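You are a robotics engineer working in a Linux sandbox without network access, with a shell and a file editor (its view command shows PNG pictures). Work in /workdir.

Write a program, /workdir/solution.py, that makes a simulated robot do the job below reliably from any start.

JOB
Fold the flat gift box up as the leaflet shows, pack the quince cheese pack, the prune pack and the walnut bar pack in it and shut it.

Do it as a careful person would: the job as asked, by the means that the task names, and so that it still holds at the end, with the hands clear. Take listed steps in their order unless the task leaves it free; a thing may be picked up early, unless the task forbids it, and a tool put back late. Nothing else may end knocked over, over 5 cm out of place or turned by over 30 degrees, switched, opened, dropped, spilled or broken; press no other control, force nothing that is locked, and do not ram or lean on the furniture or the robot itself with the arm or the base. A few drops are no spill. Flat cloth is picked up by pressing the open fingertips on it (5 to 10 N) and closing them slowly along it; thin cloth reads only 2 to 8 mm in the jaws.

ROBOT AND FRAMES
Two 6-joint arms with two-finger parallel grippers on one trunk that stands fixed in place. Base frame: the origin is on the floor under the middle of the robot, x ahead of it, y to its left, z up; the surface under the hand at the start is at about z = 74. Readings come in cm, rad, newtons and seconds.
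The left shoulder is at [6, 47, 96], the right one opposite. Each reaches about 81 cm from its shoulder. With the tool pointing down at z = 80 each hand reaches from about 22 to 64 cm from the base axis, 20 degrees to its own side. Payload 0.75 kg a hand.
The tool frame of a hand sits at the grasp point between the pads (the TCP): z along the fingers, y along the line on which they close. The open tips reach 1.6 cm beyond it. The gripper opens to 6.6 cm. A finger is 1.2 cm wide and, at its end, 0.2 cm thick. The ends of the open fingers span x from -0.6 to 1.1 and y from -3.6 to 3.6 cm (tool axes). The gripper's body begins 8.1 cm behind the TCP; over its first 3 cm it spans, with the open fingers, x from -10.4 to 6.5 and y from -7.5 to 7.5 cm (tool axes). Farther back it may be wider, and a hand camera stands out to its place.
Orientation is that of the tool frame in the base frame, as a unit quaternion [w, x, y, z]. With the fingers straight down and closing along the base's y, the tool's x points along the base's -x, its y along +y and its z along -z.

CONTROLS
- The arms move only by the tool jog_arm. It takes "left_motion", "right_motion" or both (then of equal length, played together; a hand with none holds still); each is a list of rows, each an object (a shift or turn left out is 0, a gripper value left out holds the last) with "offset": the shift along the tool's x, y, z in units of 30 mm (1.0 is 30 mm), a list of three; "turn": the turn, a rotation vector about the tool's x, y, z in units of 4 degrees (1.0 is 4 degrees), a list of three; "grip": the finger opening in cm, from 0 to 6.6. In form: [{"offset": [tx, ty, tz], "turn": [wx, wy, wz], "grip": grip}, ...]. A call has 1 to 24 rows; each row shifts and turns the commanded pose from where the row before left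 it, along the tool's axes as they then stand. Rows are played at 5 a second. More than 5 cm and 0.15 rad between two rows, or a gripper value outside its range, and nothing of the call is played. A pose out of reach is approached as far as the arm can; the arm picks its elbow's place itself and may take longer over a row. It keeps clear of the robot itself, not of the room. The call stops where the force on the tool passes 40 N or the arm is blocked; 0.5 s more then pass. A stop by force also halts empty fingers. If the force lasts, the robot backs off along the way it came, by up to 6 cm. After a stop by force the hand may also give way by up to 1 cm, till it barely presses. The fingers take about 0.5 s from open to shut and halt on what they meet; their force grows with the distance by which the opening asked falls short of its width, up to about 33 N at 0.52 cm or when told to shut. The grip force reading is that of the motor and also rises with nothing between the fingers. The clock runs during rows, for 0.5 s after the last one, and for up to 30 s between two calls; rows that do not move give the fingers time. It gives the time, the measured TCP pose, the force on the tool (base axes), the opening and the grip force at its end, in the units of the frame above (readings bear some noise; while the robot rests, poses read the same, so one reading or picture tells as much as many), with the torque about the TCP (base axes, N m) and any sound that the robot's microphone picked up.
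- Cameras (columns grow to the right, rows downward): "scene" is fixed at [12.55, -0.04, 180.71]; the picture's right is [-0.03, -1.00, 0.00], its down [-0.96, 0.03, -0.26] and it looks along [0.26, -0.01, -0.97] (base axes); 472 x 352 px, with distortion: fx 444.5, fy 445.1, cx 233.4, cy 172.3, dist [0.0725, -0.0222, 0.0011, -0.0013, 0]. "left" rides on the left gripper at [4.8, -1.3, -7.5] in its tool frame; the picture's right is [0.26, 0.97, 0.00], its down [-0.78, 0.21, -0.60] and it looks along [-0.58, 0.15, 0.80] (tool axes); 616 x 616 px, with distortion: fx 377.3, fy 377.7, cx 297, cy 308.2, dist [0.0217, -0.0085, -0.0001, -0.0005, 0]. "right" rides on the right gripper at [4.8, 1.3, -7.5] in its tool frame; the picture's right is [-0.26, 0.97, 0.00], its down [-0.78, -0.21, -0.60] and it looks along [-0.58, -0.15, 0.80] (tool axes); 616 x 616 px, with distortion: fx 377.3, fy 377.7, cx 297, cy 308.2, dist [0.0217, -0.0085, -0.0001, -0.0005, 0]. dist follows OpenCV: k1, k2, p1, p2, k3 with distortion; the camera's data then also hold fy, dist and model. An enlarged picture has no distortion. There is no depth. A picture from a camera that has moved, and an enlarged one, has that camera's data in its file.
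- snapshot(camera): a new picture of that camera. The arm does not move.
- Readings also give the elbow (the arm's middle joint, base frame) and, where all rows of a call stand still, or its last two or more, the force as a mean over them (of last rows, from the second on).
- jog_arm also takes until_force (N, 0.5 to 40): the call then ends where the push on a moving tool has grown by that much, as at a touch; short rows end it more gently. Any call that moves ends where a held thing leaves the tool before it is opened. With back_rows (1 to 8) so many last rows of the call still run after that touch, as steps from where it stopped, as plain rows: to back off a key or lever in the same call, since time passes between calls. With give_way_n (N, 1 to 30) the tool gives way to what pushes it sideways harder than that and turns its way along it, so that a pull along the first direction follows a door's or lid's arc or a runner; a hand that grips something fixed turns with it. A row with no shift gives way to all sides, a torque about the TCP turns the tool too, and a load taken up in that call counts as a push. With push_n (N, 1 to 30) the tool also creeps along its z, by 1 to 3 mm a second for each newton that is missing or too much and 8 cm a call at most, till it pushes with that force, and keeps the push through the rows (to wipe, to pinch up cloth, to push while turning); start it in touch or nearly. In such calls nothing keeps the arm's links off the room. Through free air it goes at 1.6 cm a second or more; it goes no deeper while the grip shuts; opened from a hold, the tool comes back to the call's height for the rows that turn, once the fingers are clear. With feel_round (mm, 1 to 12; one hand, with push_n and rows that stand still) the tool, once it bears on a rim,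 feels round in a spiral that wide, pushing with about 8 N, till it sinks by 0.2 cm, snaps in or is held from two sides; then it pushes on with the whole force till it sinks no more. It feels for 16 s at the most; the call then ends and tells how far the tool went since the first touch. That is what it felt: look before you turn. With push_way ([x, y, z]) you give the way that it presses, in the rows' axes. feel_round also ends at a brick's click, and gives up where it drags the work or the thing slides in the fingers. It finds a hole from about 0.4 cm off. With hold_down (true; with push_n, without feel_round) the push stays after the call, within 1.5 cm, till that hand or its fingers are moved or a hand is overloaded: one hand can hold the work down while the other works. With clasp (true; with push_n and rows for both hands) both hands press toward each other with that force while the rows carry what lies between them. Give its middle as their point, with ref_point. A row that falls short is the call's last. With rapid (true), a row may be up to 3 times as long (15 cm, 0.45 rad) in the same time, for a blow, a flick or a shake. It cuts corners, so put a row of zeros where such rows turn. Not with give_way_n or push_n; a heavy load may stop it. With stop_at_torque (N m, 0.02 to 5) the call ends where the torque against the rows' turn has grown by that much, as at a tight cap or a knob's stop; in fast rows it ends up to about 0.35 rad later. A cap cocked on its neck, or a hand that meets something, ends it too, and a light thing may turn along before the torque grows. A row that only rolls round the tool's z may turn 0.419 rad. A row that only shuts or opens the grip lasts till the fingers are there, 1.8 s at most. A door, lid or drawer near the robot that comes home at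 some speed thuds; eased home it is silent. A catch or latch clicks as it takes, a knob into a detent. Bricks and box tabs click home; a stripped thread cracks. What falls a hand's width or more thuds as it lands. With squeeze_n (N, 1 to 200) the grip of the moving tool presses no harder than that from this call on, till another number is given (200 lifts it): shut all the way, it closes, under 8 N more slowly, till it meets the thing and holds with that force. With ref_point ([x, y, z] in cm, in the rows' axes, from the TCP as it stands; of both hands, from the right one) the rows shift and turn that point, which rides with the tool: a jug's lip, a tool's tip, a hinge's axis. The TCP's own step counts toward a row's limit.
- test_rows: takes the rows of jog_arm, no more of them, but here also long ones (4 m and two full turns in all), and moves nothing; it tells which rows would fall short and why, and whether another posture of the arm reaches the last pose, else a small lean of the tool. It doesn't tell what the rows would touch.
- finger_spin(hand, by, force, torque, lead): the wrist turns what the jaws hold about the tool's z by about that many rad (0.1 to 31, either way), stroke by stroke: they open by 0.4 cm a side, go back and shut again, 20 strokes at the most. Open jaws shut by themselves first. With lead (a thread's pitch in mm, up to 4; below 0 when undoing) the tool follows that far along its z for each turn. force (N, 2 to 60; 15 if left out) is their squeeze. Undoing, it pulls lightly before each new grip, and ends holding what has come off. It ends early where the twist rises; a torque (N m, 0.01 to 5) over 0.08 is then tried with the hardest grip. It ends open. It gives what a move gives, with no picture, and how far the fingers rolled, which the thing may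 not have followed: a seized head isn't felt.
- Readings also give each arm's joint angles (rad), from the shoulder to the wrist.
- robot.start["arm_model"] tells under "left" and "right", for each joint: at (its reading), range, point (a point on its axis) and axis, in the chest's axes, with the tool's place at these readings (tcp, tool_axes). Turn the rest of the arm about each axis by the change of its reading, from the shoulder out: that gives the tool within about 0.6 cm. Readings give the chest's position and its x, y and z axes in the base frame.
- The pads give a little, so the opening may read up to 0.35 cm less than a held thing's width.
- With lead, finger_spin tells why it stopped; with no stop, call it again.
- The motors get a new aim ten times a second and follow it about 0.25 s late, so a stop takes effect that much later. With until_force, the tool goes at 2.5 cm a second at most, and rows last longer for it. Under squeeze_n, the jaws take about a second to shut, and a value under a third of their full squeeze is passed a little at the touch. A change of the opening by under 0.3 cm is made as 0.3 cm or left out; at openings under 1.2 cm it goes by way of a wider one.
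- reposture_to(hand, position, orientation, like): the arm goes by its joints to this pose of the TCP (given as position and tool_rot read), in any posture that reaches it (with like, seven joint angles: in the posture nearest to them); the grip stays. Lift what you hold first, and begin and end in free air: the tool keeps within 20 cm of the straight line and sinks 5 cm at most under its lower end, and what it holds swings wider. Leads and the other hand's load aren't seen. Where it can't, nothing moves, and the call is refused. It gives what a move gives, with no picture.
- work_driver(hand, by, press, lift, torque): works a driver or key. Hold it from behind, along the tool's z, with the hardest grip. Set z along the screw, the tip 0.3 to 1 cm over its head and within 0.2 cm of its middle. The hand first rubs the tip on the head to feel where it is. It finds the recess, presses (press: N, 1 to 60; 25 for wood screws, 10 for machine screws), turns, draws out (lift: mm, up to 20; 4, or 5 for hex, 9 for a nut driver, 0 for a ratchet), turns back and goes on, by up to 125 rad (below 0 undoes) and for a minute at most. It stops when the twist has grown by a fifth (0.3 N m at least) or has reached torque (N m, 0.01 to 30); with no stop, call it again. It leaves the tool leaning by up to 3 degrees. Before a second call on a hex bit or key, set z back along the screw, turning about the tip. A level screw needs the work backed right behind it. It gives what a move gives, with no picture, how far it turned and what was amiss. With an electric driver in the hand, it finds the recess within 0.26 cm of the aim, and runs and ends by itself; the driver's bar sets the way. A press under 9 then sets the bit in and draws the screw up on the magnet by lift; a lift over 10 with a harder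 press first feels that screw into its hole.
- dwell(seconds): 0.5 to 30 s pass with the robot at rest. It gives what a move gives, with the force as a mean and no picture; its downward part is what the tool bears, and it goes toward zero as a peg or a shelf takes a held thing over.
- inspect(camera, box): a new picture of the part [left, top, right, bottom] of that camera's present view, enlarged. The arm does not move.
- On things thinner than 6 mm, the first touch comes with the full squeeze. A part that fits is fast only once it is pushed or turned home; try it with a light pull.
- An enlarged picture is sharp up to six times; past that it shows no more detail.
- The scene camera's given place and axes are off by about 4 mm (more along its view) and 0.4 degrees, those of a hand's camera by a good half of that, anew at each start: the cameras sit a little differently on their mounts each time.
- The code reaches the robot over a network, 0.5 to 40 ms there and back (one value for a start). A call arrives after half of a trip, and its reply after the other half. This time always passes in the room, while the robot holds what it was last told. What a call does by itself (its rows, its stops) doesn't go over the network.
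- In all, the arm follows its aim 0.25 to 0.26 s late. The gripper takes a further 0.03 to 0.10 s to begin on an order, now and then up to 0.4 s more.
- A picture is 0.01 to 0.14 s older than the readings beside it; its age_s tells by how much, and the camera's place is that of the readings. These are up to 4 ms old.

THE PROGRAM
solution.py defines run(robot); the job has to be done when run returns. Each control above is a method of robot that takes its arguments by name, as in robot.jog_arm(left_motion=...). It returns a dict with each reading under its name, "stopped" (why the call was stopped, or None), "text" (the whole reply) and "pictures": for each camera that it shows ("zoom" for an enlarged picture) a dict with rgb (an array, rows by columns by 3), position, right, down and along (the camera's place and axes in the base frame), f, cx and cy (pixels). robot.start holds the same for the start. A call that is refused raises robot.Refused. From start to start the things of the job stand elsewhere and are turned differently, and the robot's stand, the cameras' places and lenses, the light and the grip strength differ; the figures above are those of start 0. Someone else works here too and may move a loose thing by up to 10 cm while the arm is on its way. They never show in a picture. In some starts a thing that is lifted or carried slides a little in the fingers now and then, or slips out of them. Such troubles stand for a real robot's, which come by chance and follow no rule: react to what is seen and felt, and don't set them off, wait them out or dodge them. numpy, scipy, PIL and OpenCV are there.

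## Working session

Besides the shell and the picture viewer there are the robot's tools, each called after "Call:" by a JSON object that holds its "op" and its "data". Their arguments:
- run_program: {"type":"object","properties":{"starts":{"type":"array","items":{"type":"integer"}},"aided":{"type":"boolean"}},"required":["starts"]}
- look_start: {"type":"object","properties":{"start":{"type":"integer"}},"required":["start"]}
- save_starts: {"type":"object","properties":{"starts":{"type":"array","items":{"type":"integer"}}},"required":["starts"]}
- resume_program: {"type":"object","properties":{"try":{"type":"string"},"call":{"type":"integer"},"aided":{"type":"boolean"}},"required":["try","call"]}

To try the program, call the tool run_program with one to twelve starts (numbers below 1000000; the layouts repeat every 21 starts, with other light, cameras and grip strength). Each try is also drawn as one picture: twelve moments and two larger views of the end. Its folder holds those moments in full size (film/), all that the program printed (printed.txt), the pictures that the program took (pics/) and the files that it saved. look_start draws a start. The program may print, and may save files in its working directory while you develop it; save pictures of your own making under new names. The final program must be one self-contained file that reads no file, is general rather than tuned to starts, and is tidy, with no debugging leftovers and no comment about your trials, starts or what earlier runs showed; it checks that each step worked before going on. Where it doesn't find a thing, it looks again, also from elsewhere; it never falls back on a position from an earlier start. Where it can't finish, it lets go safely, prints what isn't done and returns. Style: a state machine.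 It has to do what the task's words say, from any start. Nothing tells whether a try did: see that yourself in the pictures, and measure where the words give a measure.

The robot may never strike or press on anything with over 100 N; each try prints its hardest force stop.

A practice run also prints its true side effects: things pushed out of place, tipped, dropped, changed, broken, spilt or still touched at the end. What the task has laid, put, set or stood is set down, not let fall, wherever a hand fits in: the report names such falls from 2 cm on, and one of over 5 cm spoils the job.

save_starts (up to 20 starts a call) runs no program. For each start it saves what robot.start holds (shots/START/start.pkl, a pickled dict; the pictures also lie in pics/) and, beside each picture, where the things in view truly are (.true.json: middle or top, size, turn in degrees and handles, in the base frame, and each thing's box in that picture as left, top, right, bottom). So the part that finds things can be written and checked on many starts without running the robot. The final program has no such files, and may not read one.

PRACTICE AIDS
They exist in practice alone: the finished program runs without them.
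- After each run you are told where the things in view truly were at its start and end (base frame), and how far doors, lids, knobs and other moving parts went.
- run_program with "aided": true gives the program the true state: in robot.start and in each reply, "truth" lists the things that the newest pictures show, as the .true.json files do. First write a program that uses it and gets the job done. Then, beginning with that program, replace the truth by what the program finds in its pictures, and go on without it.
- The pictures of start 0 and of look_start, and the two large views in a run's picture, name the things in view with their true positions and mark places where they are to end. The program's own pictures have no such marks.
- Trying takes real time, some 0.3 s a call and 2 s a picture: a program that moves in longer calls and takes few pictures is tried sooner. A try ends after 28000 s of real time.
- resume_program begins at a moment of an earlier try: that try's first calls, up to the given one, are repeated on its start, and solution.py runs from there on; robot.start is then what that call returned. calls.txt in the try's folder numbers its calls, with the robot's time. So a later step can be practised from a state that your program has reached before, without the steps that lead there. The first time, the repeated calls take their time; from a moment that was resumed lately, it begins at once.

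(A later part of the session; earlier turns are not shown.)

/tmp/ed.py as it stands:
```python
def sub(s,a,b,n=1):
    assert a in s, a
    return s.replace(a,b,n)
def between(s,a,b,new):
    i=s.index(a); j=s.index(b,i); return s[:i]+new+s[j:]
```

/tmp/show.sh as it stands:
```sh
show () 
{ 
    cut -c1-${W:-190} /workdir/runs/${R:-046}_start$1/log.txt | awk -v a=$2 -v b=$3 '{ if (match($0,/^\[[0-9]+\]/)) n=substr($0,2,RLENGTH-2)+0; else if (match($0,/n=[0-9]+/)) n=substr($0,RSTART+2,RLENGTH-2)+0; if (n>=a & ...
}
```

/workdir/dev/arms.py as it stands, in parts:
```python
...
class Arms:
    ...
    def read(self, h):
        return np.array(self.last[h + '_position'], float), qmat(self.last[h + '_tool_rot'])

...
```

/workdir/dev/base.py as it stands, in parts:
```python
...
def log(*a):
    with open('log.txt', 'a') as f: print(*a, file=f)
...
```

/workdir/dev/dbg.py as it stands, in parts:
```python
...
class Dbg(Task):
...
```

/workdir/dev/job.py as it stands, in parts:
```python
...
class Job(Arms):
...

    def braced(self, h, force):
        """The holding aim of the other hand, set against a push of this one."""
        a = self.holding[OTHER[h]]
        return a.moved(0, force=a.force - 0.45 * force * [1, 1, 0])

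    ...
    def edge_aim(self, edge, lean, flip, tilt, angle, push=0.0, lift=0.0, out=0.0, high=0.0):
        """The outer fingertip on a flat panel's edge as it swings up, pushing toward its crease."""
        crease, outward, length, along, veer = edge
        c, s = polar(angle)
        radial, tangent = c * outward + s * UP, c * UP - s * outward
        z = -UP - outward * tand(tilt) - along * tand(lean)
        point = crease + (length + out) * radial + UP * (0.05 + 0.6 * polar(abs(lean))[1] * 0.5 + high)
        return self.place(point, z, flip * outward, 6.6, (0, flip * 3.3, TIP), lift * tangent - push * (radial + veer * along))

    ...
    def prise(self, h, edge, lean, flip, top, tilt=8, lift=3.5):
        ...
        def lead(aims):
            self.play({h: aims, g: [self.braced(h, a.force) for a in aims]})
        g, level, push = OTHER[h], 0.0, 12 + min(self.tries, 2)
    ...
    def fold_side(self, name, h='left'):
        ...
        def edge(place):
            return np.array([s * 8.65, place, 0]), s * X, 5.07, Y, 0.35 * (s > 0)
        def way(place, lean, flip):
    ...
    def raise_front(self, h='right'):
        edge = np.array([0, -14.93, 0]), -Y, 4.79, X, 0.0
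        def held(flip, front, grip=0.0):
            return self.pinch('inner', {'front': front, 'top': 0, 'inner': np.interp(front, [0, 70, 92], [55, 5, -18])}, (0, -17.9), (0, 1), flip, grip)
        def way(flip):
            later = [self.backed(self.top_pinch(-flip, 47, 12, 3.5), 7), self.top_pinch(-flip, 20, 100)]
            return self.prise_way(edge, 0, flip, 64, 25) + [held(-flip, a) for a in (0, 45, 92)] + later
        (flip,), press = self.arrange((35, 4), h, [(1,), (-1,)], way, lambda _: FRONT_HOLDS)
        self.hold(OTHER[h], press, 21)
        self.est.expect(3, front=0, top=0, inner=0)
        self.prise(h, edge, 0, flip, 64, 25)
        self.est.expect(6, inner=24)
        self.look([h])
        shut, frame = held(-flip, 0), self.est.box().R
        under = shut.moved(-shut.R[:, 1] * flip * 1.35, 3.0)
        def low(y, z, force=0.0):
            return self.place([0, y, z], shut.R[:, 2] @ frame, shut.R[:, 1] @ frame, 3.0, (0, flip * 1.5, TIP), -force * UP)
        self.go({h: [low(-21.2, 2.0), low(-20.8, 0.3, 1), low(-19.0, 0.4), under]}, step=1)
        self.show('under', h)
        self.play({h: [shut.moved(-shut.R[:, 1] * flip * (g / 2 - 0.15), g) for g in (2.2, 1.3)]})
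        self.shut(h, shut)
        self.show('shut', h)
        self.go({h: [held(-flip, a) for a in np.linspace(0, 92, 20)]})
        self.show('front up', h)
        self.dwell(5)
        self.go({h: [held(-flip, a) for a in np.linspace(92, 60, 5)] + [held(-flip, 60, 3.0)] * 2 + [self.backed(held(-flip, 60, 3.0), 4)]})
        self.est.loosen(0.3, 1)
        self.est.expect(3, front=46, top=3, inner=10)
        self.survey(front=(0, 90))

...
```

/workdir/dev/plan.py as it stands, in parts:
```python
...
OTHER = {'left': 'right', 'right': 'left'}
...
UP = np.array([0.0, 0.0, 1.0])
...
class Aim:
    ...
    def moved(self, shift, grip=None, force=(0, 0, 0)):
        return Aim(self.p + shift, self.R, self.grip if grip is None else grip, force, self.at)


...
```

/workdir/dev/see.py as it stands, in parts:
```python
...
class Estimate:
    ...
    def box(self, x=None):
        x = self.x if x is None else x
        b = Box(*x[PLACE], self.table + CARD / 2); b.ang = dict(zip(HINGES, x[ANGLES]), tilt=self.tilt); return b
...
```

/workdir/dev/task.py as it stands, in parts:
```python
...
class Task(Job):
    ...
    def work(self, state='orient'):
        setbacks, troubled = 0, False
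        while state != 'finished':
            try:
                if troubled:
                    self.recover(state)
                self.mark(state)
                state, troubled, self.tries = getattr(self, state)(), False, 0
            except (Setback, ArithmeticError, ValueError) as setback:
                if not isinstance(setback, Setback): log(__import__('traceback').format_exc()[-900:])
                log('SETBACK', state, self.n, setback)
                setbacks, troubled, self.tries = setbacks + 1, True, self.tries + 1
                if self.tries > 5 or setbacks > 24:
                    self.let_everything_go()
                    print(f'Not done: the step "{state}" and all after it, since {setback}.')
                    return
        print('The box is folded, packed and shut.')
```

```bash
cd /workdir/dev; cp job.py task.py old/ ; for k in 21 23 24 27 30 33 35 36 38 40 34 37; do awk '/^== sides/{p=1} /^== ears/{p=0} p' ../runs/055_start$k/log.txt | grep -E "\] (in|up) |STOP|choose left [01-]" | sed -E 's/ g=[0-9.]+//g; s/ near_.e\??=-?[0-9]+| far_.e\??=-?[0-9]+//g; s/ r:\[[^]]*\]//; s/ \(the readings.*//; s/: the force on.*//; s/ +choose left ([-0-9.]+) (\([^)]*\)).*/\n\2/; s/ +choose.*//; s/\[[0-9]+\] //' | tr '\n' ' ' | sed -E 's/ +/ /g; s/\((-?[0-9]+), /\n'$k' (\1,/g' | grep -E "in l|STOP" | cut -c1-215; done
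```

```text
21 (-6,10, -1) in l:[-13.6,-5.8,0.0] e=[0.1,0.2,0.0] F=[-15,2,9] e=[-0.3,-0.1,-0.0] F=[7,3,24] up l:[-8.2,-4.4,3.4] e=[3.0,1.6,-1.0] F=[0,0,-6] near=6 box=39.5,4.4,6 
21 (-6,10, -1) in l:[-13.5,-5.8,0.1] e=[0.2,0.2,0.0] F=[-23,16,11] e=[-0.3,-0.1,-0.1] F=[9,2,25] up l:[-10.9,-5.7,3.7] e=[0.2,0.3,-0.8] F=[-6,-3,-3] near=61 box=39.8,4.7,6 
21 (6,10, -1) in l:[13.5,6.1,-0.0] e=[-0.2,0.1,0.1] F=[29,-4,-4] e=[-0.1,0.1,-0.0] F=[-8,-8,30] box=40.0,5.2,5 up l:[10.8,6.3,4.4] e=[-0.3,0.3,0.1] F=[18,-2,6] far=60 box=39.7,5.3,5 
23 (0,10, -1) STOP 37 stopped in row 2 (right hand) 
23 (0,10, -1) in l:[13.1,-0.1,-0.3] e=[-0.6,-0.1,0.0] F=[25,-3,-4] e=[0.1,0.3,0.2] F=[-10,-11,21] box=31.8,4.3,9 up l:[7.2,-0.8,2.4] e=[-4.0,-0.8,-1.6] F=[10,-11,-4] far=4 box=31.2,4.5,10 
23 (0,10, -1) in l:[12.8,-0.3,-0.3] e=[-1.0,-0.3,0.0] F=[17,1,-1] e=[0.3,0.2,0.2] F=[0,1,11] far=5 box=30.5,4.5,9 up l:[8.7,-0.1,2.4] e=[-2.4,-0.1,-1.7] F=[14,-11,-8] near=1 far=39 box=27.6,4.1,9 
23 (-3,10, -1) in l:[11.3,-4.2,-0.2] e=[-2.5,-1.2,0.1] F=[14,-1,-1] e=[0.2,0.3,0.3] F=[-9,-8,19] far=39 box=32.9,6.0,5 up l:[8.3,-3.2,1.8] e=[-2.9,-0.2,-2.3] F=[15,-12,-10] near=2 far=72 box=32.0,6.6,9 tilt 2 
23 (-6,4, 1) in l:[-13.7,-5.8,-0.3] e=[0.0,0.2,0.1] F=[-15,0,11] e=[-0.3,-0.2,0.3] F=[4,-1,25] up l:[-12.6,-5.7,2.5] e=[-1.4,0.3,-1.5] F=[-14,2,-4] near=35 box=39.7,3.8,3 
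24 (0,4, 1) in l:[-13.6,0.1,-0.0] e=[0.2,0.1,0.0] F=[-19,17,14] e=[-0.2,-0.0,0.2] F=[-4,-11,26] box=39.8,5.2,-27 STOP 70 stopped in row 4 (right hand) 
24 (6,10, 1) in l:[-13.4,6.0,-0.0] e=[0.3,-0.0,0.1] F=[-24,16,12] e=[-0.0,-0.2,0.2] F=[1,-6,28] box=39.0,5.0,-8 up l:[-9.6,6.6,4.3] e=[1.6,0.6,0.0] F=[-2,1,-4] near=7 box=39.1,4.9,-8 
24 (3,10, 1) in l:[-13.4,3.0,-0.1] e=[0.4,0.0,-0.0] F=[-22,14,10] e=[-0.0,-0.0,0.2] F=[9,2,22] box=39.3,5.1,-9 up l:[-10.6,3.1,4.0] e=[0.6,0.1,-0.3] F=[-8,0,-6] front=1 near=63 box=39.5,5.0,-8 
24 (-3,10, -1) in l:[13.5,-3.0,-0.1] e=[-0.2,0.0,0.0] F=[23,0,-3] e=[0.1,0.0,0.2] F=[-11,-13,29] up l:[9.2,-3.4,3.1] e=[-2.0,-0.4,-1.1] F=[18,-10,-3] far=79 box=34.5,7.5,5 
27 (0,4, 1) in l:[-13.7,0.1,-0.1] e=[0.1,0.1,0.0] F=[-23,18,14] e=[-0.2,-0.1,0.0] F=[1,-6,24] box=40.5,8.1,-19 up l:[-11.1,0.0,4.1] e=[0.1,0.0,-0.2] F=[-14,10,2] near=54 box=41.1,7.9,-19 
27 (0,10, -1) in l:[12.7,-0.5,-0.1] e=[-1.0,-0.5,0.0] F=[17,0,-3] e=[-0.7,0.7,0.0] F=[-10,-8,18] box=34.7,7.6,3 up l:[7.2,-1.6,2.5] e=[-4.0,-1.6,-1.8] F=[14,-12,-4] box=35.0,7.7,3 
27 (-3,10, -1) in l:[13.3,-3.0,-0.1] e=[-0.4,0.0,0.0] F=[21,2,-2] e=[-0.3,0.2,0.0] F=[-10,-9,26] box=34.8,7.9,3 up l:[10.9,-2.8,4.2] e=[-0.3,0.2,-0.1] F=[21,-6,4] far=57 box=34.5,8.1,3 
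30 (-3,10, 1) in l:[-13.4,-3.0,0.1] e=[0.3,-0.0,-0.0] F=[-24,18,11] e=[-0.1,-0.0,0.2] F=[1,-5,23] box=46.6,8.4,-14 up l:[-9.3,-1.8,4.5] e=[1.9,1.2,0.0] F=[-8,9,2] near=10 box=47.1,8.1,-15 
30 (-3,10, 1) in l:[-13.0,-3.1,0.1] e=[0.7,-0.1,0.1] F=[-19,10,6] e=[0.0,-0.1,0.1] F=[2,-6,23] near=11 box=47.7,8.1,-15 up l:[-10.4,-2.5,4.2] e=[0.8,0.5,-0.3] F=[-12,9,4] near=63 box=47.9,8.0,-15 
30 (0,10, -1) STOP 141 stopped in row 2 (right hand) 
30 (0,10, -1) in l:[13.3,-0.1,0.1] e=[-0.4,-0.1,0.1] F=[26,-4,-2] e=[-0.6,0.4,0.2] F=[-11,-12,26] box=37.2,9.7,1 up l:[10.0,-0.2,3.6] e=[-1.2,-0.2,-0.8] F=[13,-4,0] far=65 box=36.8,10.0,1 
33 (-3,4, -1) in l:[-13.5,-2.9,0.2] e=[0.3,0.1,0.0] F=[-21,14,7] e=[-0.2,-0.1,0.2] F=[3,-4,22] up l:[-8.1,-1.3,3.6] e=[3.1,1.7,-0.9] F=[-2,4,-5] near=11 box=40.7,4.1,1 
33 (-3,10, 1) in l:[-13.1,-2.9,0.2] e=[0.6,0.1,0.1] F=[-17,6,8] e=[-0.2,-0.2,0.2] F=[11,2,23] up l:[-10.5,-2.6,3.8] e=[0.6,0.4,-0.7] F=[-8,0,-4] near=63 box=41.0,4.4,1 
33 (0,10, -1) STOP 136 stopped in row 2 (right hand) 
33 (-3,10, -1) in l:[13.5,-2.7,0.2] e=[-0.2,0.3,0.1] F=[19,4,-4] e=[-0.3,0.4,0.3] F=[-14,-14,27] far=1 box=33.9,6.4,6 up l:[11.2,-2.6,4.5] e=[-0.0,0.4,-0.1] F=[20,-5,4] far=57 box=33.8,6.5,6 
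35 (-6,10, -1) in l:[-13.5,-5.6,-0.1] e=[0.2,0.4,0.0] F=[-18,8,9] e=[-0.4,0.1,0.1] F=[-3,-2,26] up l:[-7.8,-4.4,3.5] e=[3.4,1.6,-0.8] F=[-1,3,-5] near=10 box=38.9,3.6,7 
35 (-6,10, -1) in l:[-13.2,-5.9,-0.1] e=[0.5,0.1,0.0] F=[-16,3,6] e=[-0.3,-0.1,0.1] F=[-2,-5,24] box=39.2,3.8,7 up l:[-10.7,-5.5,3.5] e=[0.5,0.5,-0.9] F=[-7,-2,-5] near=60 box=39.5,4.0,6 
35 (6,10, -1) in l:[13.5,5.9,-0.2] e=[-0.2,-0.1,0.0] F=[28,-3,-3] e=[-0.3,0.2,0.1] F=[-15,-16,28] box=39.8,4.5,5 up l:[11.0,6.3,4.0] e=[-0.2,0.3,-0.2] F=[19,-3,2] far=55 box=39.4,4.8,5 
36 (-3,4, -1) in l:[-13.6,-2.8,-0.0] e=[0.1,0.2,-0.0] F=[-18,6,10] e=[-0.3,-0.1,0.3] F=[1,-5,22] box=40.0,4.2,1 up l:[-11.6,-2.6,3.5] e=[-0.4,0.4,-0.9] F=[-15,6,0] near=44 box=40.6,4.2,0 
36 (-3,10, -1) STOP 122 stopped in row 2 (right hand) 
36 (-3,10, -1) in l:[13.1,-3.0,0.0] e=[-0.6,0.0,0.1] F=[23,-2,-4] e=[-0.2,0.4,0.3] F=[-13,-12,22] front=1 box=33.6,7.1,4 up l:[11.1,-2.7,4.0] e=[-0.1,0.3,-0.3] F=[16,-2,2] far=53 box=33.4,7.3,5 
38 (-3,10, -1) in l:[13.2,-3.0,0.2] e=[-0.6,0.0,0.1] F=[22,-5,-6] e=[-0.9,-0.0,-0.0] F=[-14,-11,32] box=36.8,17.7,-12 up l:[10.7,-2.8,4.4] e=[-0.5,0.2,-0.1] F=[20,-5,4] far=56 box=36.5,17.9,-12 
38 (-6,10, 1) in l:[-13.6,-6.1,0.1] e=[0.1,-0.1,0.0] F=[-17,6,9] e=[-0.3,-0.0,0.0] F=[5,-1,23] box=40.5,6.3,0 up l:[-8.6,-4.6,3.9] e=[2.5,1.4,-0.6] F=[-3,4,-3] near=3 box=40.9,6.2,-1 
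38 (-6,10, 1) in l:[-13.6,-6.0,0.1] e=[0.1,0.0,0.0] F=[-18,6,5] e=[-0.3,-0.1,0.0] F=[-1,-5,27] up l:[-11.4,-6.0,4.0] e=[-0.2,-0.0,-0.5] F=[-10,2,-2] near=57 box=41.1,6.3,-1 
40 (6,10, -1) in l:[13.3,6.0,0.1] e=[-0.4,0.0,0.1] F=[28,-6,-2] e=[-0.7,0.2,0.3] F=[-10,-12,26] box=36.6,5.4,-6 up l:[10.8,6.3,4.2] e=[-0.4,0.3,-0.2] F=[21,-4,3] front=1 far=54 box=36.1,5.7,-6 
40 (-3,10, 1) in l:[-13.7,-2.9,0.3] e=[0.0,0.1,0.0] F=[-22,16,11] e=[-0.1,0.0,0.2] F=[4,-3,23] up l:[-8.2,-1.5,4.0] e=[2.9,1.5,-0.6] F=[-2,4,-4] near=10 box=40.4,4.0,2 
40 (-3,10, 1) in l:[-13.4,-3.1,0.3] e=[0.3,-0.1,0.0] F=[-15,2,5] e=[0.0,-0.2,0.2] F=[2,-4,22] box=40.6,4.1,2 up l:[-10.5,-2.6,4.0] e=[0.7,0.4,-0.6] F=[-7,1,-5] near=65 box=40.8,4.1,1 
34 (6,10, -1) in l:[13.4,6.0,0.0] e=[-0.3,0.0,0.0] F=[26,-3,-4] e=[-0.7,0.1,0.3] F=[-9,-4,28] box=37.7,8.0,-1 up l:[10.7,6.0,4.5] e=[-0.5,0.0,0.1] F=[19,-2,6] far=62 box=37.6,8.0,0 
34 (-6,10, 1) in l:[-13.6,-5.9,-0.1] e=[0.1,0.1,0.0] F=[-20,11,10] e=[-0.3,0.0,0.2] F=[6,2,25] up l:[-12.1,-5.9,3.6] e=[-0.9,0.1,-0.7] F=[-12,1,-1] near=46 
37 (-6,10, 1) in l:[-13.7,-5.9,-0.1] e=[0.1,0.1,0.0] F=[-17,5,10] e=[-0.3,0.0,0.1] F=[-2,-4,26] up l:[-12.3,-6.0,3.4] e=[-1.1,-0.0,-0.9] F=[-16,8,1] near=43 box=44.4,5.6,-1 
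37 (0,10, -1) in l:[13.6,0.0,-0.0] e=[-0.2,0.0,0.1] F=[24,0,-2] e=[-0.4,0.2,0.1] F=[-13,-17,32] up l:[11.0,0.1,4.4] e=[-0.2,0.1,0.1] F=[16,-1,5] far=61 box=36.5,8.4,8 
```

```bash
cd /workdir/dev; python3 - <<'E'
exec(open('/tmp/ed.py').read())
s=open('job.py').read()
s=sub(s,"crease, outward, length, along, veer = edge","crease, outward, length, along, skew = edge")
s=sub(s,"push * (radial + veer * along))","push * (radial - skew))")
s=sub(s,"5.07, Y, 0.35 * (s > 0)","5.07, Y, -0.35 * Y if s > 0 else 0.3 * UP")
s=sub(s,"4.79, X, 0.0","4.79, X, 0 * UP")
s=sub(s,"[self.braced(h, a.force) for a in aims]","[self.braced(h, a.force, edge[1]) for a in aims]")
s=sub(s,"""    def braced(self, h, force):
        \"\"\"The holding aim of the other hand, set against a push of this one.\"\"\"
        a = self.holding[OTHER[h]]
        return a.moved(0, force=a.force - 0.45 * force * [1, 1, 0])""","""    def braced(self, h, force, line):
        \"\"\"The holding aim of the other hand, set against a push of this one along a line of the box.\"\"\"
        a, line = self.holding[OTHER[h]], self.est.box().R @ line
        return a.moved(0, force=a.force - 0.4 * (force @ line) * line)""")
open('job.py','w').write(s)
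s=open('task.py').read()
s=sub(s,"self.tries > 5 or","self.tries > 6 or")
open('task.py','w').write(s)
E
cat > e4.py <<'E'
def run(robot):
    b = Dbg(robot)
    b.lay_over = lambda *a: (_ for _ in ()).throw(KeyError())
    try: b.fold_side('near')
    except (Setback, KeyError) as e: log('ENDED', e)
E
./mk e4.py 055_start35 sides43;  . /tmp/show.sh; R=055 W=150 show 23 26 115 | grep -E "bear|choose|down"
```

```text
resume 055_start35 call 43
   choose left 1.3 (0, 10, -1) [-4.0, -2.0, 0.6, 0.1, 0.7, -0.7]
[30] bear 22 sent 8 idle 5 r:[-4.1,-2.1,0.9] e=[-0.1,-0.1,0.2] F=[-8,-14,25] g=5.02  box=32.5,4.1,11
[35] down l:[14.1,0.3,-0.4] e=[-0.3,0.3,-0.5] F=[1,0,12] g=6.55  
   choose left 1.3 (0, 10, -1) [-4.0, -2.0, 0.6, 0.1, 0.7, -0.7]
[49] bear 22 sent 8 idle 6 r:[-4.1,-2.1,0.9] e=[-0.1,-0.1,0.2] F=[-7,-13,26] g=5.02  box=32.2,4.2,10
[54] down l:[14.1,0.3,-0.4] e=[-0.3,0.3,-0.5] F=[0,1,11] g=6.58  
   choose left 1.3 (0, 10, -1) [-4.0, -2.0, 0.6, 0.1, 0.7, -0.7]
[69] bear 22 sent 8 idle 7 r:[-4.2,-2.0,0.9] e=[-0.2,-0.0,0.2] F=[-6,-13,27] g=5.02  box=31.2,4.6,10
[74] down l:[14.1,0.2,-0.3] e=[-0.4,0.2,-0.4] F=[1,0,12] g=6.55  
   choose left -1.3 (-6, 10, -1) [-2.0, -8.0, 0.6, 0.1, 0.7, -0.7]
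[91] bear 7 sent 1 idle 4 r:[-0.2,-13.8,0.5] e=[-0.2,0.2,0.1] F=[-3,-4,9] g=4.99  
[92] bear 7 sent 3 idle 4 r:[-0.2,-13.8,0.5] e=[-0.2,0.2,0.1] F=[-3,-5,12] g=4.99  
[96] bear 7 sent 1 idle 5 l:[-0.1,22.1,0.6] e=[-0.1,0.1,-0.0] F=[-8,4,11] g=4.99  
   choose left 1.3 (-3, 10, -1) [-4.0, -5.0, 0.6, 0.0, 0.7, -0.7]
[107] bear 22 sent 8 idle 5 r:[-4.2,-5.0,0.9] e=[-0.2,-0.0,0.2] F=[-8,-13,27] g=5.02  box=33.2,5.9,6
[112] down l:[14.0,-2.8,-0.3] e=[-0.4,0.2,-0.4] F=[6,-6,12] g=6.55  
```

Call:
{"op": "resume_program", "data": {"try": "055_start35", "call": 43, "aided": true}}

```text
start 35: the program ran to its end; ended at 139 s after 31 calls; force stops 0; side effects: sweet box is still touched; sweet box front is still touched; picture: runs/056_start35/film.png
truly, at the start (base frame, cm): flat gift box middle [39.3, 8.3, 74.1], turned 17.0 degrees; quince cheese pack middle [27.4, -14.0, 75.1], turned -124.0 degrees; flat gift box inside top [39.2, 8.5, 74.3], turned 17.0 degrees; prune pack middle [29.5, -43.2, 75.1], turned 66.0 degrees; walnut bar pack middle [36.3, -29.9, 75.0], turned 30.0 degrees; flat gift box left side middle [28.5, 5.1, 74.1], turned to 0.0 degrees (shut 90.0, open 0.0); flat gift box front wall middle [42.6, -2.9, 74.1], turned to -0.0 degrees (shut 90.0, open 0.0); flat gift box left front ear middle [31.9, -6.2, 74.1], turned to -0.0 degrees (shut 90.0, open 0.0); flat gift box wall top middle [43.5, -5.7, 74.1], turned to -0.0 degrees (shut 90.0, open 0.0); flat gift box inner wall middle [44.3, -8.4, 74.1], turned to 0.0 degrees (shut 90.0, open 0.0); flat gift box back wall middle [35.9, 19.5, 74.1], turned to -0.0 degrees (shut 90.0, open 0.0); flat gift box left back ear middle [25.2, 16.3, 74.1], turned to 0.0 degrees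 (shut 90.0, open 0.0); flat gift box right side middle [50.0, 11.5, 74.1], turned to 0.0 degrees (shut 90.0, open 0.0); flat gift box right front ear middle [53.4, 0.3, 74.1], turned to -0.0 degrees (shut 90.0, open 0.0); flat gift box right back ear middle [46.6, 22.7, 74.1], turned to 0.0 degrees (shut 90.0, open 0.0); flat gift box lid middle [32.7, 30.3, 74.1], turned to 0.0 degrees (shut 90.0, open 0.0)
truly, at the end (base frame, cm): flat gift box middle [39.1, 3.6, 74.2], turned 8.0 degrees; quince cheese pack middle [46.7, -29.4, 75.1], turned -124.0 degrees; flat gift box inside top [39.1, 3.8, 74.3], turned 8.0 degrees; prune pack middle [29.5, -43.2, 75.1], turned 66.0 degrees; walnut bar pack middle [36.3, -29.9, 75.0], turned 30.0 degrees; flat gift box front wall middle [40.7, -8.0, 74.2], turned to 0.2 degrees (shut 90.0, open 0.0); flat gift box wall top middle [41.1, -10.9, 74.2], turned to 0.6 degrees (shut 90.0, open 0.0); flat gift box right front ear middle [51.8, -6.5, 74.2], turned to 0.2 degrees (shut 90.0, open 0.0); flat gift box left side middle [28.1, 2.1, 74.8], turned to 13.8 degrees (shut 90.0, open 0.0); flat gift box inner wall middle [41.5, -13.7, 74.2], turned to -0.1 degrees (shut 90.0, open 0.0); flat gift box left front ear middle [29.7, -9.6, 74.8], turned to 0.1 degrees (shut 90.0, open 0.0); flat gift box right side middle [50.3, 5.1, 74.2], turned to 0.0 degrees (shut 90.0, open 0.0); flat gift box left back ear middle [26.5, 13.6, 74.8], turned to 0.0 degrees (shut 90.0, open 0.0); flat gift box back wall middle [37.5, 15.2, 74.2], turned to -0.1 degrees (shut 90.0, open 0.0); flat gift box right back ear middle [48.6, 16.7, 74.2], turned to 0.0 degrees (shut 90.0, open 0.0); flat gift box lid middle [36.0, 26.3, 74.2], turned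 to 0.1 degrees (shut 90.0, open 0.0)
truly, parts that move: flat gift box left side turns from 90 (shut) to 0 (open) degrees: 0 at the start, 0 to 13.8 on the way, 13.8 at the end; flat gift box front wall turns from 90 (shut) to 0 (open) degrees: -0 at the start, -0.1 to 0.3 on the way, 0.2 at the end; flat gift box left front ear turns from 90 (shut) to 0 (open) degrees: -0 at the start, -0 to 0.1 on the way, 0.1 at the end; flat gift box wall top turns from 90 (shut) to 0 (open) degrees: -0 at the start, -0 to 0.6 on the way, 0.6 at the end; flat gift box inner wall turns from 90 (shut) to 0 (open) degrees: 0 at the start, -0.1 to 0 on the way, -0.1 at the end; flat gift box back wall turns from 90 (shut) to 0 (open) degrees: -0 at the start, -0.1 to -0 on the way, -0.1 at the end; flat gift box left back ear turns from 90 (shut) to 0 (open) degrees: 0 at the start, 0 to 0 on the way, 0 at the end; flat gift box right side turns from 90 (shut) to 0 (open) degrees: 0 at the start, 0 to 0 on the way, 0 at the end
```

```bash
cd /workdir/dev; cut -c1-170 ../runs/056_start35/log.txt | tail -6; ./mk e4.py 055_start33 sides43
```

```text
[68] look l* 0.56 48 d=[-0.3,0.4,0.0]   
[70] look l* 0.57 40 d=[-0.3,0.5,-0.0]   
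[71] down l:[-14.4,-5.7,-0.1] e=[0.1,0.3,-0.2] F=[0,-4,12] g=6.59  
[73] in l:[-13.5,-5.8,-0.0] e=[0.3,0.2,0.1] F=[-20,13,2] g=6.61 r:[3.8,-8.2,0.8] e=[-0.2,-0.1,0.1] F=[4,0,24] g=5.01  
[74] up l:[-8.0,-4.8,4.1] e=[3.2,1.2,-0.2] F=[-2,3,-5] g=6.59 near=14 box=39.1,3.6,8
ENDED the fingertip has slipped off the edge
resume 055_start33 call 43
```

Call:
{"op": "resume_program", "data": {"try": "055_start33", "call": 43, "aided": true}}

```text
start 33: the program ran to its end; ended at 143 s after 33 calls; force stops 0; side effects: sweet box is still touched; picture: runs/057_start33/film.png
truly, at the start (base frame, cm): flat gift box middle [44.8, 9.1, 74.1], turned 17.0 degrees; quince cheese pack middle [26.4, -35.2, 75.1], turned -54.0 degrees; flat gift box inside top [44.7, 9.2, 74.3], turned 17.0 degrees; prune pack middle [46.2, -30.2, 75.1], turned -14.0 degrees; walnut bar pack middle [25.2, -8.9, 75.0], turned -92.0 degrees; flat gift box left side middle [34.0, 5.8, 74.1], turned to 0.0 degrees (shut 90.0, open 0.0); flat gift box left back ear middle [30.6, 16.9, 74.1], turned to 0.0 degrees (shut 90.0, open 0.0); flat gift box left front ear middle [37.5, -5.5, 74.1], turned to -0.0 degrees (shut 90.0, open 0.0); flat gift box back wall middle [41.3, 20.3, 74.1], turned to -0.0 degrees (shut 90.0, open 0.0); flat gift box front wall middle [48.2, -2.2, 74.1], turned to -0.0 degrees (shut 90.0, open 0.0); flat gift box wall top middle [49.1, -4.9, 74.1], turned to -0.0 degrees (shut 90.0, open 0.0); flat gift box inner wall middle [49.9, -7.6, 74.1], turned to 0.0 degrees (shut 90.0, open 0.0); flat gift box right side middle [55.5, 12.4, 74.1], turned to 0.0 degrees (shut 90.0, open 0.0); flat gift box left lid wing middle [28.2, 28.3, 74.1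], turned to 0.0 degrees (shut 90.0, open 0.0); flat gift box right back ear middle [52.0, 23.5, 74.1], turned to 0.0 degrees (shut 90.0, open 0.0); flat gift box lid middle [38.0, 31.0, 74.1], turned to 0.0 degrees (shut 90.0, open 0.0)
truly, at the end (base frame, cm): flat gift box middle [40.8, 3.9, 74.1], turned 1.0 degrees; quince cheese pack middle [26.4, -35.2, 75.1], turned -54.0 degrees; flat gift box inside top [40.8, 4.0, 74.3], turned 1.0 degrees; prune pack middle [46.2, -30.2, 75.1], turned -14.0 degrees; walnut bar pack middle [31.9, -27.3, 75.0], turned -180.0 degrees; flat gift box left side middle [29.8, 3.6, 75.1], turned to 22.4 degrees (shut 90.0, open 0.0); flat gift box front wall middle [41.1, -7.9, 74.2], turned to 0.5 degrees (shut 90.0, open 0.0); flat gift box right front ear middle [52.3, -7.6, 74.2], turned to 0.0 degrees (shut 90.0, open 0.0); flat gift box wall top middle [41.2, -10.8, 74.2], turned to 0.1 degrees (shut 90.0, open 0.0); flat gift box right side middle [52.0, 4.1, 74.2], turned to 0.1 degrees (shut 90.0, open 0.0); flat gift box left front ear middle [30.1, -8.2, 75.1], turned to 0.0 degrees (shut 90.0, open 0.0); flat gift box inner wall middle [41.2, -13.6, 74.2], turned to -0.1 degrees (shut 90.0, open 0.0); flat gift box left back ear middle [29.5, 15.2, 75.1], turned to 0.0 degrees (shut 90.0, open 0.0); flat gift box back wall middle [40.5, 15.6, 74.1], turned to 0.0 degrees (shut 90.0, open 0.0); flat gift box right back ear middle [51.7, 15.8, 74.2], turned to 0.0 degrees (shut 90.0, open 0.0); flat gift box left lid wing middle [30.0, 26.8, 74.2], turned to 0.2 degrees (shut 90.0, open 0.0)
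truly, parts that move: flat gift box left side turns from 90 (shut) to 0 (open) degrees: 0 at the start, 0 to 53.4 on the way, 22.4 at the end; flat gift box left back ear turns from 90 (shut) to 0 (open) degrees: 0 at the start, 0 to 0 on the way, 0 at the end; flat gift box left front ear turns from 90 (shut) to 0 (open) degrees: -0 at the start, -0 to -0 on the way, 0 at the end; flat gift box back wall turns from 90 (shut) to 0 (open) degrees: -0 at the start, -0 to -0 on the way, 0 at the end; flat gift box front wall turns from 90 (shut) to 0 (open) degrees: -0 at the start, -0 to 0.5 on the way, 0.5 at the end; flat gift box wall top turns from 90 (shut) to 0 (open) degrees: -0 at the start, -0 to 0.3 on the way, 0.1 at the end; flat gift box inner wall turns from 90 (shut) to 0 (open) degrees: 0 at the start, -0.1 to 0 on the way, -0.1 at the end; flat gift box right side turns from 90 (shut) to 0 (open) degrees: 0 at the start, 0 to 0.1 on the way, 0.1 at the end
```

```bash
cd /workdir/dev; cut -c1-170 ../runs/057_start33/log.txt | tail -6
```

```text
[70] look l 0.79 67 d=[-0.2,0.3,-0.2]   
[71] down l:[-14.5,-2.9,0.1] e=[-0.0,0.1,0.1] F=[-1,-2,16] g=6.59  
[73] in l:[-13.3,-2.9,0.1] e=[0.4,0.1,-0.0] F=[-18,7,5] g=6.61 r:[3.8,-5.4,0.9] e=[-0.1,-0.3,0.2] F=[6,-1,22] g=4.89  box=40.7,3.9,1
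[74] up l:[-11.2,-3.0,4.3] e=[-0.0,0.0,-0.3] F=[-12,3,0] g=6.59 near=53 box=40.8,3.8,1
[76] look l 0.76 63 d=[-0.5,0.1,0.5]  near=22 box=40.8,3.9,1
ENDED 
```

```bash
cd /workdir/dev; cat kin.py model.py plan.py
```

```text
UPPER, UPPER_BEND, FORE, WRIST = 30.594, 0.1974, 30.0, 19.97
LIMITS = np.array([[-3.054, 3.054], [-1.815, 1.2217], [0.035, 3.106], [-3.054, 3.054], [-1.832, 2.199], [-3.054, 3.054]])
SHOULDER = np.array([6.0, -47.0, 96.0])
MIRROR = {'left': np.diag([1.0, -1.0, 1.0]), 'right': np.eye(3)}
TOOL0 = np.array([[0.0, 0, 1], [0, 1, 0], [-1, 0, 0]])
def Rx(a): c, s = math.cos(a), math.sin(a); return np.array([[1, 0, 0], [0, c, -s], [0, s, c]])
def Ry(a): c, s = math.cos(a), math.sin(a); return np.array([[c, 0, s], [0, 1, 0], [-s, 0, c]])
def Rz(a): c, s = math.cos(a), math.sin(a); return np.array([[c, -s, 0], [s, c, 0], [0, 0, 1]])
def fk(h, q, full=False):
    M = MIRROR[h]; A = Rz(q[0])
    e = SHOULDER + A @ Ry(q[1] + UPPER_BEND) @ [0, 0, UPPER]
    F = A @ Ry(q[1] + q[2] - math.pi / 2); w = e + F[:, 0] * FORE
    G = F @ Rx(q[3]); H = G @ Ry(q[4]); R = H @ Rx(q[5]) @ TOOL0
    p = w + R[:, 2] * WRIST
    if full:
        s = -1 if h == 'left' else 1
        axes = [s * M @ a for a in (A[:, 2], A[:, 1], A[:, 1], F[:, 0], G[:, 1], H[:, 0])]
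        pts = [M @ a for a in (SHOULDER, SHOULDER, e, w, w, w)]
        return M @ p, M @ R @ M, np.array(axes), np.array(pts)
    return M @ p, M @ R @ M
def postures(h, p, R):
    """For one pose or an array of them: the joint angles, the elbow's place, and how far the pose is beyond reach."""
    M = MIRROR[h]
    w = (p - R[..., 2] * WRIST) @ M - SHOULDER
    span = np.linalg.norm(w, axis=-1)
    bend = np.arccos(np.clip((span ** 2 - UPPER ** 2 - FORE ** 2) / (2 * UPPER * FORE), -1, 1))
    swing = np.arctan2(w[..., 1], w[..., 0])
    upper = np.arccos(w[..., 2] / span) - np.arctan2(FORE * np.sin(bend), UPPER + FORE * np.cos(bend))
    F = Rot.from_euler('ZY', np.stack([swing, upper + bend - math.pi / 2], -1).reshape(-1, 2)).as_matrix().reshape(R.shape)
    W = F.swapaxes(-1, -2) @ M @ R @ M @ TOOL0.T
    q = np.stack([swing, upper - UPPER_BEND, bend + UPPER_BEND, np.arctan2(W[..., 1, 0], -W[..., 2, 0]),
                  np.arccos(np.clip(W[..., 0, 0], -1, 1)), np.arctan2(W[..., 0, 1], W[..., 0, 2])], -1)
    return q, (SHOULDER + w - F[..., 0] * FORE) @ M, np.maximum(span - UPPER - FORE, 0)
def ik(h, p, R, near=None):
    """The joint angles for a pose, of its two wrist postures the nearer one; None beyond reach."""
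    q, _, beyond = postures(h, p, R)
    if beyond > 0 or near is None:
        return None if beyond > 0 else q
    both = np.array([q, q * [1, 1, 1, 1, -1, 1] + [0, 0, 0, math.pi, 0, math.pi]])
    both[:, 3::2] = near[3::2] + (both[:, 3::2] - near[3::2] + math.pi) % (2 * math.pi) - math.pi
    return both[np.abs(both - near).sum(1).argmin()]
def jac(h, q):
    p, R, ax, pt = fk(h, q, True)
    return np.vstack([np.cross(ax, p - pt).T, ax.T])
def joints(r, h): return np.delete(np.array(r[h + '_joint angles'], float), 2)
CARD = 0.3
def _mirror(poly): return [(-x, y) for x, y in poly][::-1]
def _flip(poly): return [(x, -y) for x, y in poly][::-1]
def _sym(half): return list(half) + _mirror(half)
_SIDE = [(8.65, -8.83), (13.72, -8.83), (13.72, 8.83), (8.65, 8.83)]
_FEAR = [(8.97, -14.72), (12.5, -14.72), (13.5, -12.73), (13.5, -8.83), (8.97, -8.83)]
_BEAR = [(8.97, 8.83), (13.5, 8.83), (13.5, 12.55), (12.5, 14.52), (8.97, 14.52)]
_WING = [(8.25, 14.8), (9.05, 14.97), (9.85, 15.5), (10.65, 16.45), (11.5, 17.8), (12.4, 19.45), (12.4, 28.95), (8.25, 30.55)]
# name: parent, a point of the crease, its axis, outline (anticlockwise, in the flat blank)
PANELS = {
    'base': (None, None, None, _sym([(8.65, -9.16), (8.65, 9.16)])),
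    'far': ('base', (8.65, 0), (0, -1), _SIDE),
    'near': ('base', (-8.65, 0), (0, 1), _mirror(_SIDE)),
    'far_fe': ('far', (0, -8.83), (-1, 0), _FEAR),
    'near_fe': ('near', (0, -8.83), (-1, 0), _mirror(_FEAR)),
    'far_be': ('far', (0, 8.83), (1, 0), _BEAR),
    'near_be': ('near', (0, 8.83), (1, 0), _mirror(_BEAR)),
    'front': ('base', (0, -9.16), (-1, 0), _sym([(8.72, -14.26), (8.72, -9.16)])),
    'top': ('front', (0, -14.26), (-1, 0), _sym([(8.35, -14.93), (8.35, -14.26)])),
    'inner': ('top', (0, -14.93), (-1, 0), _sym([(3.0, -19.72), (3.2, -20.04), (6.25, -20.04), (6.45, -19.72), (8.03, -19.72), (8.33, -14.93)])),
    'back': ('base', (0, 9.16), (1, 0), _sym([(8.62, 9.16), (8.62, 14.26)])),
    'lid': ('back', (0, 14.26), (1, 0), _sym([(8.22, 14.26), (8.22, 31.3)])),
    'far_wing': ('lid', (8.25, 0), (0, -1), _WING),
    'near_wing': ('lid', (-8.25, 0), (0, 1), _mirror(_WING)),
    'flap': ('lid', (0, 31.3), (1, 0), _sym([(7.68, 31.3), (6.5, 35.5)])),
}
def panel_frames(ang):
    """Each panel's (R, t): flat blank coordinates (z = 0 in mid card) to box coordinates."""
    tipped, pivot = Rx(math.radians(ang.get('tilt', 0.0))), np.array([0, -9.31, -CARD / 2])
    out = {'base': (tipped, pivot - tipped @ pivot)}
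    for n, (par, pt, ax, _) in PANELS.items():
        if par is None: continue
        a = math.radians(ang.get(n, 0.0)); c = np.array([pt[0], pt[1], 0.0])
        Q = Rx(a * ax[0]) if ax[0] else Ry(a * ax[1])
        R, t = out[par]
        out[n] = (R @ Q, t + R @ (c - Q @ c))
    return out
HANDS = ('left', 'right')
OTHER = {'left': 'right', 'right': 'left'}
TABLE, TIP = 74.0, 1.6
UP = np.array([0.0, 0.0, 1.0])
PLATE_EDGE, PLATE_Z = 17.3, (84.0, 88.0)
HAND_BALLS = np.array([[0, -5.4, -9, 2.9], [0, -1.8, -9, 2.9], [0, 1.8, -9, 2.9], [0, 5.4, -9, 2.9], [5, 0, -8.3, 2.0],
                       [-8.3, 0, -11.3, 2.9], [-4, 0, -11.5, 2.2], [0, 0, -13, 3.0], [0, 0, -17, 3.3], [0, 0, -20, 3.7]])
FINGER_BALLS = np.array([[0, 0.25, 0.9, 0.6], [0, 0.55, -0.8, 1.15], [0, 1.0, -3.0, 1.8], [0, 1.5, -5.6, 2.4]])
FINGERS = 2 * len(FINGER_BALLS)
RADII = np.r_[FINGER_BALLS[:, 3], FINGER_BALLS[:, 3], HAND_BALLS[:, 3], 4.2, 4.2, [3.6] * 5]
STAY = np.eye(3)[None], np.zeros((1, 3))


class Aim:
    """A pose of the TCP, the opening, the force that the point `at` (tool axes) is to exert there, and the folds by then."""
    folds = {}

    def __init__(self, p, R, grip=None, force=(0, 0, 0), at=(0, 0, TIP)):
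        self.p, self.R, self.grip = np.array(p, float), R, grip
        self.force, self.at = np.array(force, float), np.array(at, float)

    def moved(self, shift, grip=None, force=(0, 0, 0)):
        return Aim(self.p + shift, self.R, self.grip if grip is None else grip, force, self.at)


def finger_edges(grip, sides=(1, -1)):
    """Points along the long edges of the tapering fingers, in tool axes."""
    u = np.arange(0, 6.5, 0.1)
    return np.vstack([np.column_stack([a * (0.6 + 0.3 * u), s * (grip / 2 + t * (0.2 + 0.4 * u)), TIP - u])
                      for s in sides for a in (1, -1) for t in (0, 1)])


def hand_balls(grip):
    """Balls (x, y, z, radius) that cover the fingers and then the hand, in tool axes."""
    finger = FINGER_BALLS + [0, grip / 2, 0, 0]
    return np.vstack([finger, finger * [1, -1, 1, 1], HAND_BALLS])


def placed_balls(p, R, elbow, local):
    """The balls of the hand and then of the forearm, for one pose or an array of them."""
    wrist = (p - R[..., 2] * WRIST)[..., None, :]
    forearm = wrist + np.linspace(0.15, 1, 7)[:, None] * (elbow[..., None, :] - wrist)
    centres = np.concatenate([p[..., None, :] + local[..., :3] @ R.swapaxes(-1, -2), forearm], -2)
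    return np.concatenate([centres, np.broadcast_to(RADII[:, None], (*centres.shape[:-1], 1))], -1)


def arm_balls(h, q, grip):
    p, R, _, pts = fk(h, q, True)
    return placed_balls(p, R, pts[2], hand_balls(grip))


def silhouette(h, q, grip):
    """Balls that cover the whole arm."""
    pts = fk(h, q, True)[3]
    return np.vstack([arm_balls(h, q, grip)] + [[*(pts[1] + t * (pts[2] - pts[1])), 4.5] for t in np.linspace(0, 1, 7)])


def gap(a, b):
    return np.min(np.linalg.norm(a[:, None, :3] - b[None, :, :3], axis=2) - a[:, None, 3] - b[None, :, 3])


def plate_gap(balls):
    out = np.maximum(balls[..., 0:3:2] - [PLATE_EDGE, PLATE_Z[1]], 0)
    out[..., 1] += np.maximum(PLATE_Z[0] - balls[..., 2], 0)
    return np.min(np.linalg.norm(out, axis=-1) - balls[..., 3], -1)


def box_gap(balls, box):
    """How far the balls stay from the panels, each taken as the rectangle round it."""
    Rs, ts = box.frames()
    local = np.einsum('pbi,pij->pbj', balls[None, :, :3] - ts[:, None], Rs)
    out = np.maximum(np.maximum(PANEL_LOW[:, None] - local, local - PANEL_HIGH[:, None]), 0)
    return np.min(np.linalg.norm(out, axis=2) - balls[:, 3])


PANEL_LOW = np.array([[*np.min(p[3], 0), -CARD / 2] for p in PANELS.values()])
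PANEL_HIGH = np.array([[*np.max(p[3], 0), CARD / 2] for p in PANELS.values()])


class Room:
    """What stands round the work: the robot's own plate, the table and the leaflet."""

    def __init__(self):
        self.near_edge = PLATE_EDGE
        self.foot, self.top = None, None
        self.least_y = 2.0

    def leaflet_gap(self, balls):
        if self.foot is None:
            return 99.0
        a, b = self.foot
        along = unit(b - a)
        s, d, z = (balls[..., :2] - a) @ along, (balls[..., :2] - a) @ [along[1], -along[0]], balls[..., 2] - TABLE
        front = z * math.sin(LEAFLET_LEAN) - d * math.cos(LEAFLET_LEAN)
        return np.min(np.max([front, -s, s - LEAFLET[0], z - LEAFLET[1]], 0) - balls[..., 3], -1)

    def box_gap(self, corners):
        """How well a box stands: clear of the leaflet and the robot, with its base on the table."""
        points = np.concatenate([corners, 0 * corners[..., :1]], -1)
        return np.minimum(np.minimum(self.leaflet_gap(points), plate_gap(points)), corners[..., :4, 0].min(-1) - self.near_edge + 2.5)

    def on_table(self, points):
        i, j = np.clip(np.round((points[:, :2] - MAP_LOW) / CELL).astype(int), 0, np.array(MAP_SHAPE) - 1).T
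        return self.top[i, j].all()

    def open_top(self):
        """The cells of the table's map that the leaflet cannot hide."""
        a, b = self.foot
        along = unit(b - a)
        return self.top & ((plan_points(TABLE)[:, :2] - a) @ [along[1], -along[0]] < -1.5).reshape(MAP_SHAPE)

    def places(self):
        """Places (x, y, yaw) to which the box may be slid."""
        return np.array(list(itertools.product(np.arange(30.0, 46), np.arange(self.least_y, 11, 2.0), np.radians(range(-10, 11, 5)))))

    def gap(self, balls):
        table = np.min(balls[..., FINGERS:, 2] - balls[..., FINGERS:, 3], -1) - TABLE
        return np.minimum(np.minimum(plate_gap(balls) + 0.3, table), self.leaflet_gap(balls) - 0.3)


def ease(q):
    """How far postures are from the ends of the arm's reach and of its joints, weighed like centimetres."""
    stretch = np.sqrt(UPPER ** 2 + FORE ** 2 + 2 * UPPER * FORE * np.cos(q[..., 2] - UPPER_BEND))
    joints = np.minimum(q - LIMITS[:, 0], LIMITS[:, 1] - q).min(-1)
    return np.min([59.6 - stretch, 12 * (joints - 0.08), 10 * (q[..., 4] - 0.25)], 0)


def moved_by(moves, points):
    """These points after each of the moves, which are a turn and a shift."""
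    return np.asarray(points) @ moves[0].swapaxes(1, 2) + moves[1][:, None]


def swept(h, aims, room, box=None, moves=STAY):
    """The least room that a hand has at these aims after each move of the work, and the balls that it fills after the first."""
    P, R = moved_by(moves, [a.p for a in aims]), moves[0][:, None] @ np.array([a.R for a in aims])
    q, elbows, beyond = postures(h, P, R)
    balls = placed_balls(P, R, elbows, np.array([hand_balls(6.6 if a.grip is None else a.grip) for a in aims]))
    least = np.minimum(ease(np.unwrap(q, axis=1)) - 3 * beyond, room.gap(balls)).min(1)
    for a, filled in zip(aims, balls[0]):
        if box is not None and a.folds is not None:
            least = np.minimum(least, box_gap(filled[FINGERS:], box.bent(a.folds)) + 1.2)
    return least, np.vstack(balls[0])
```

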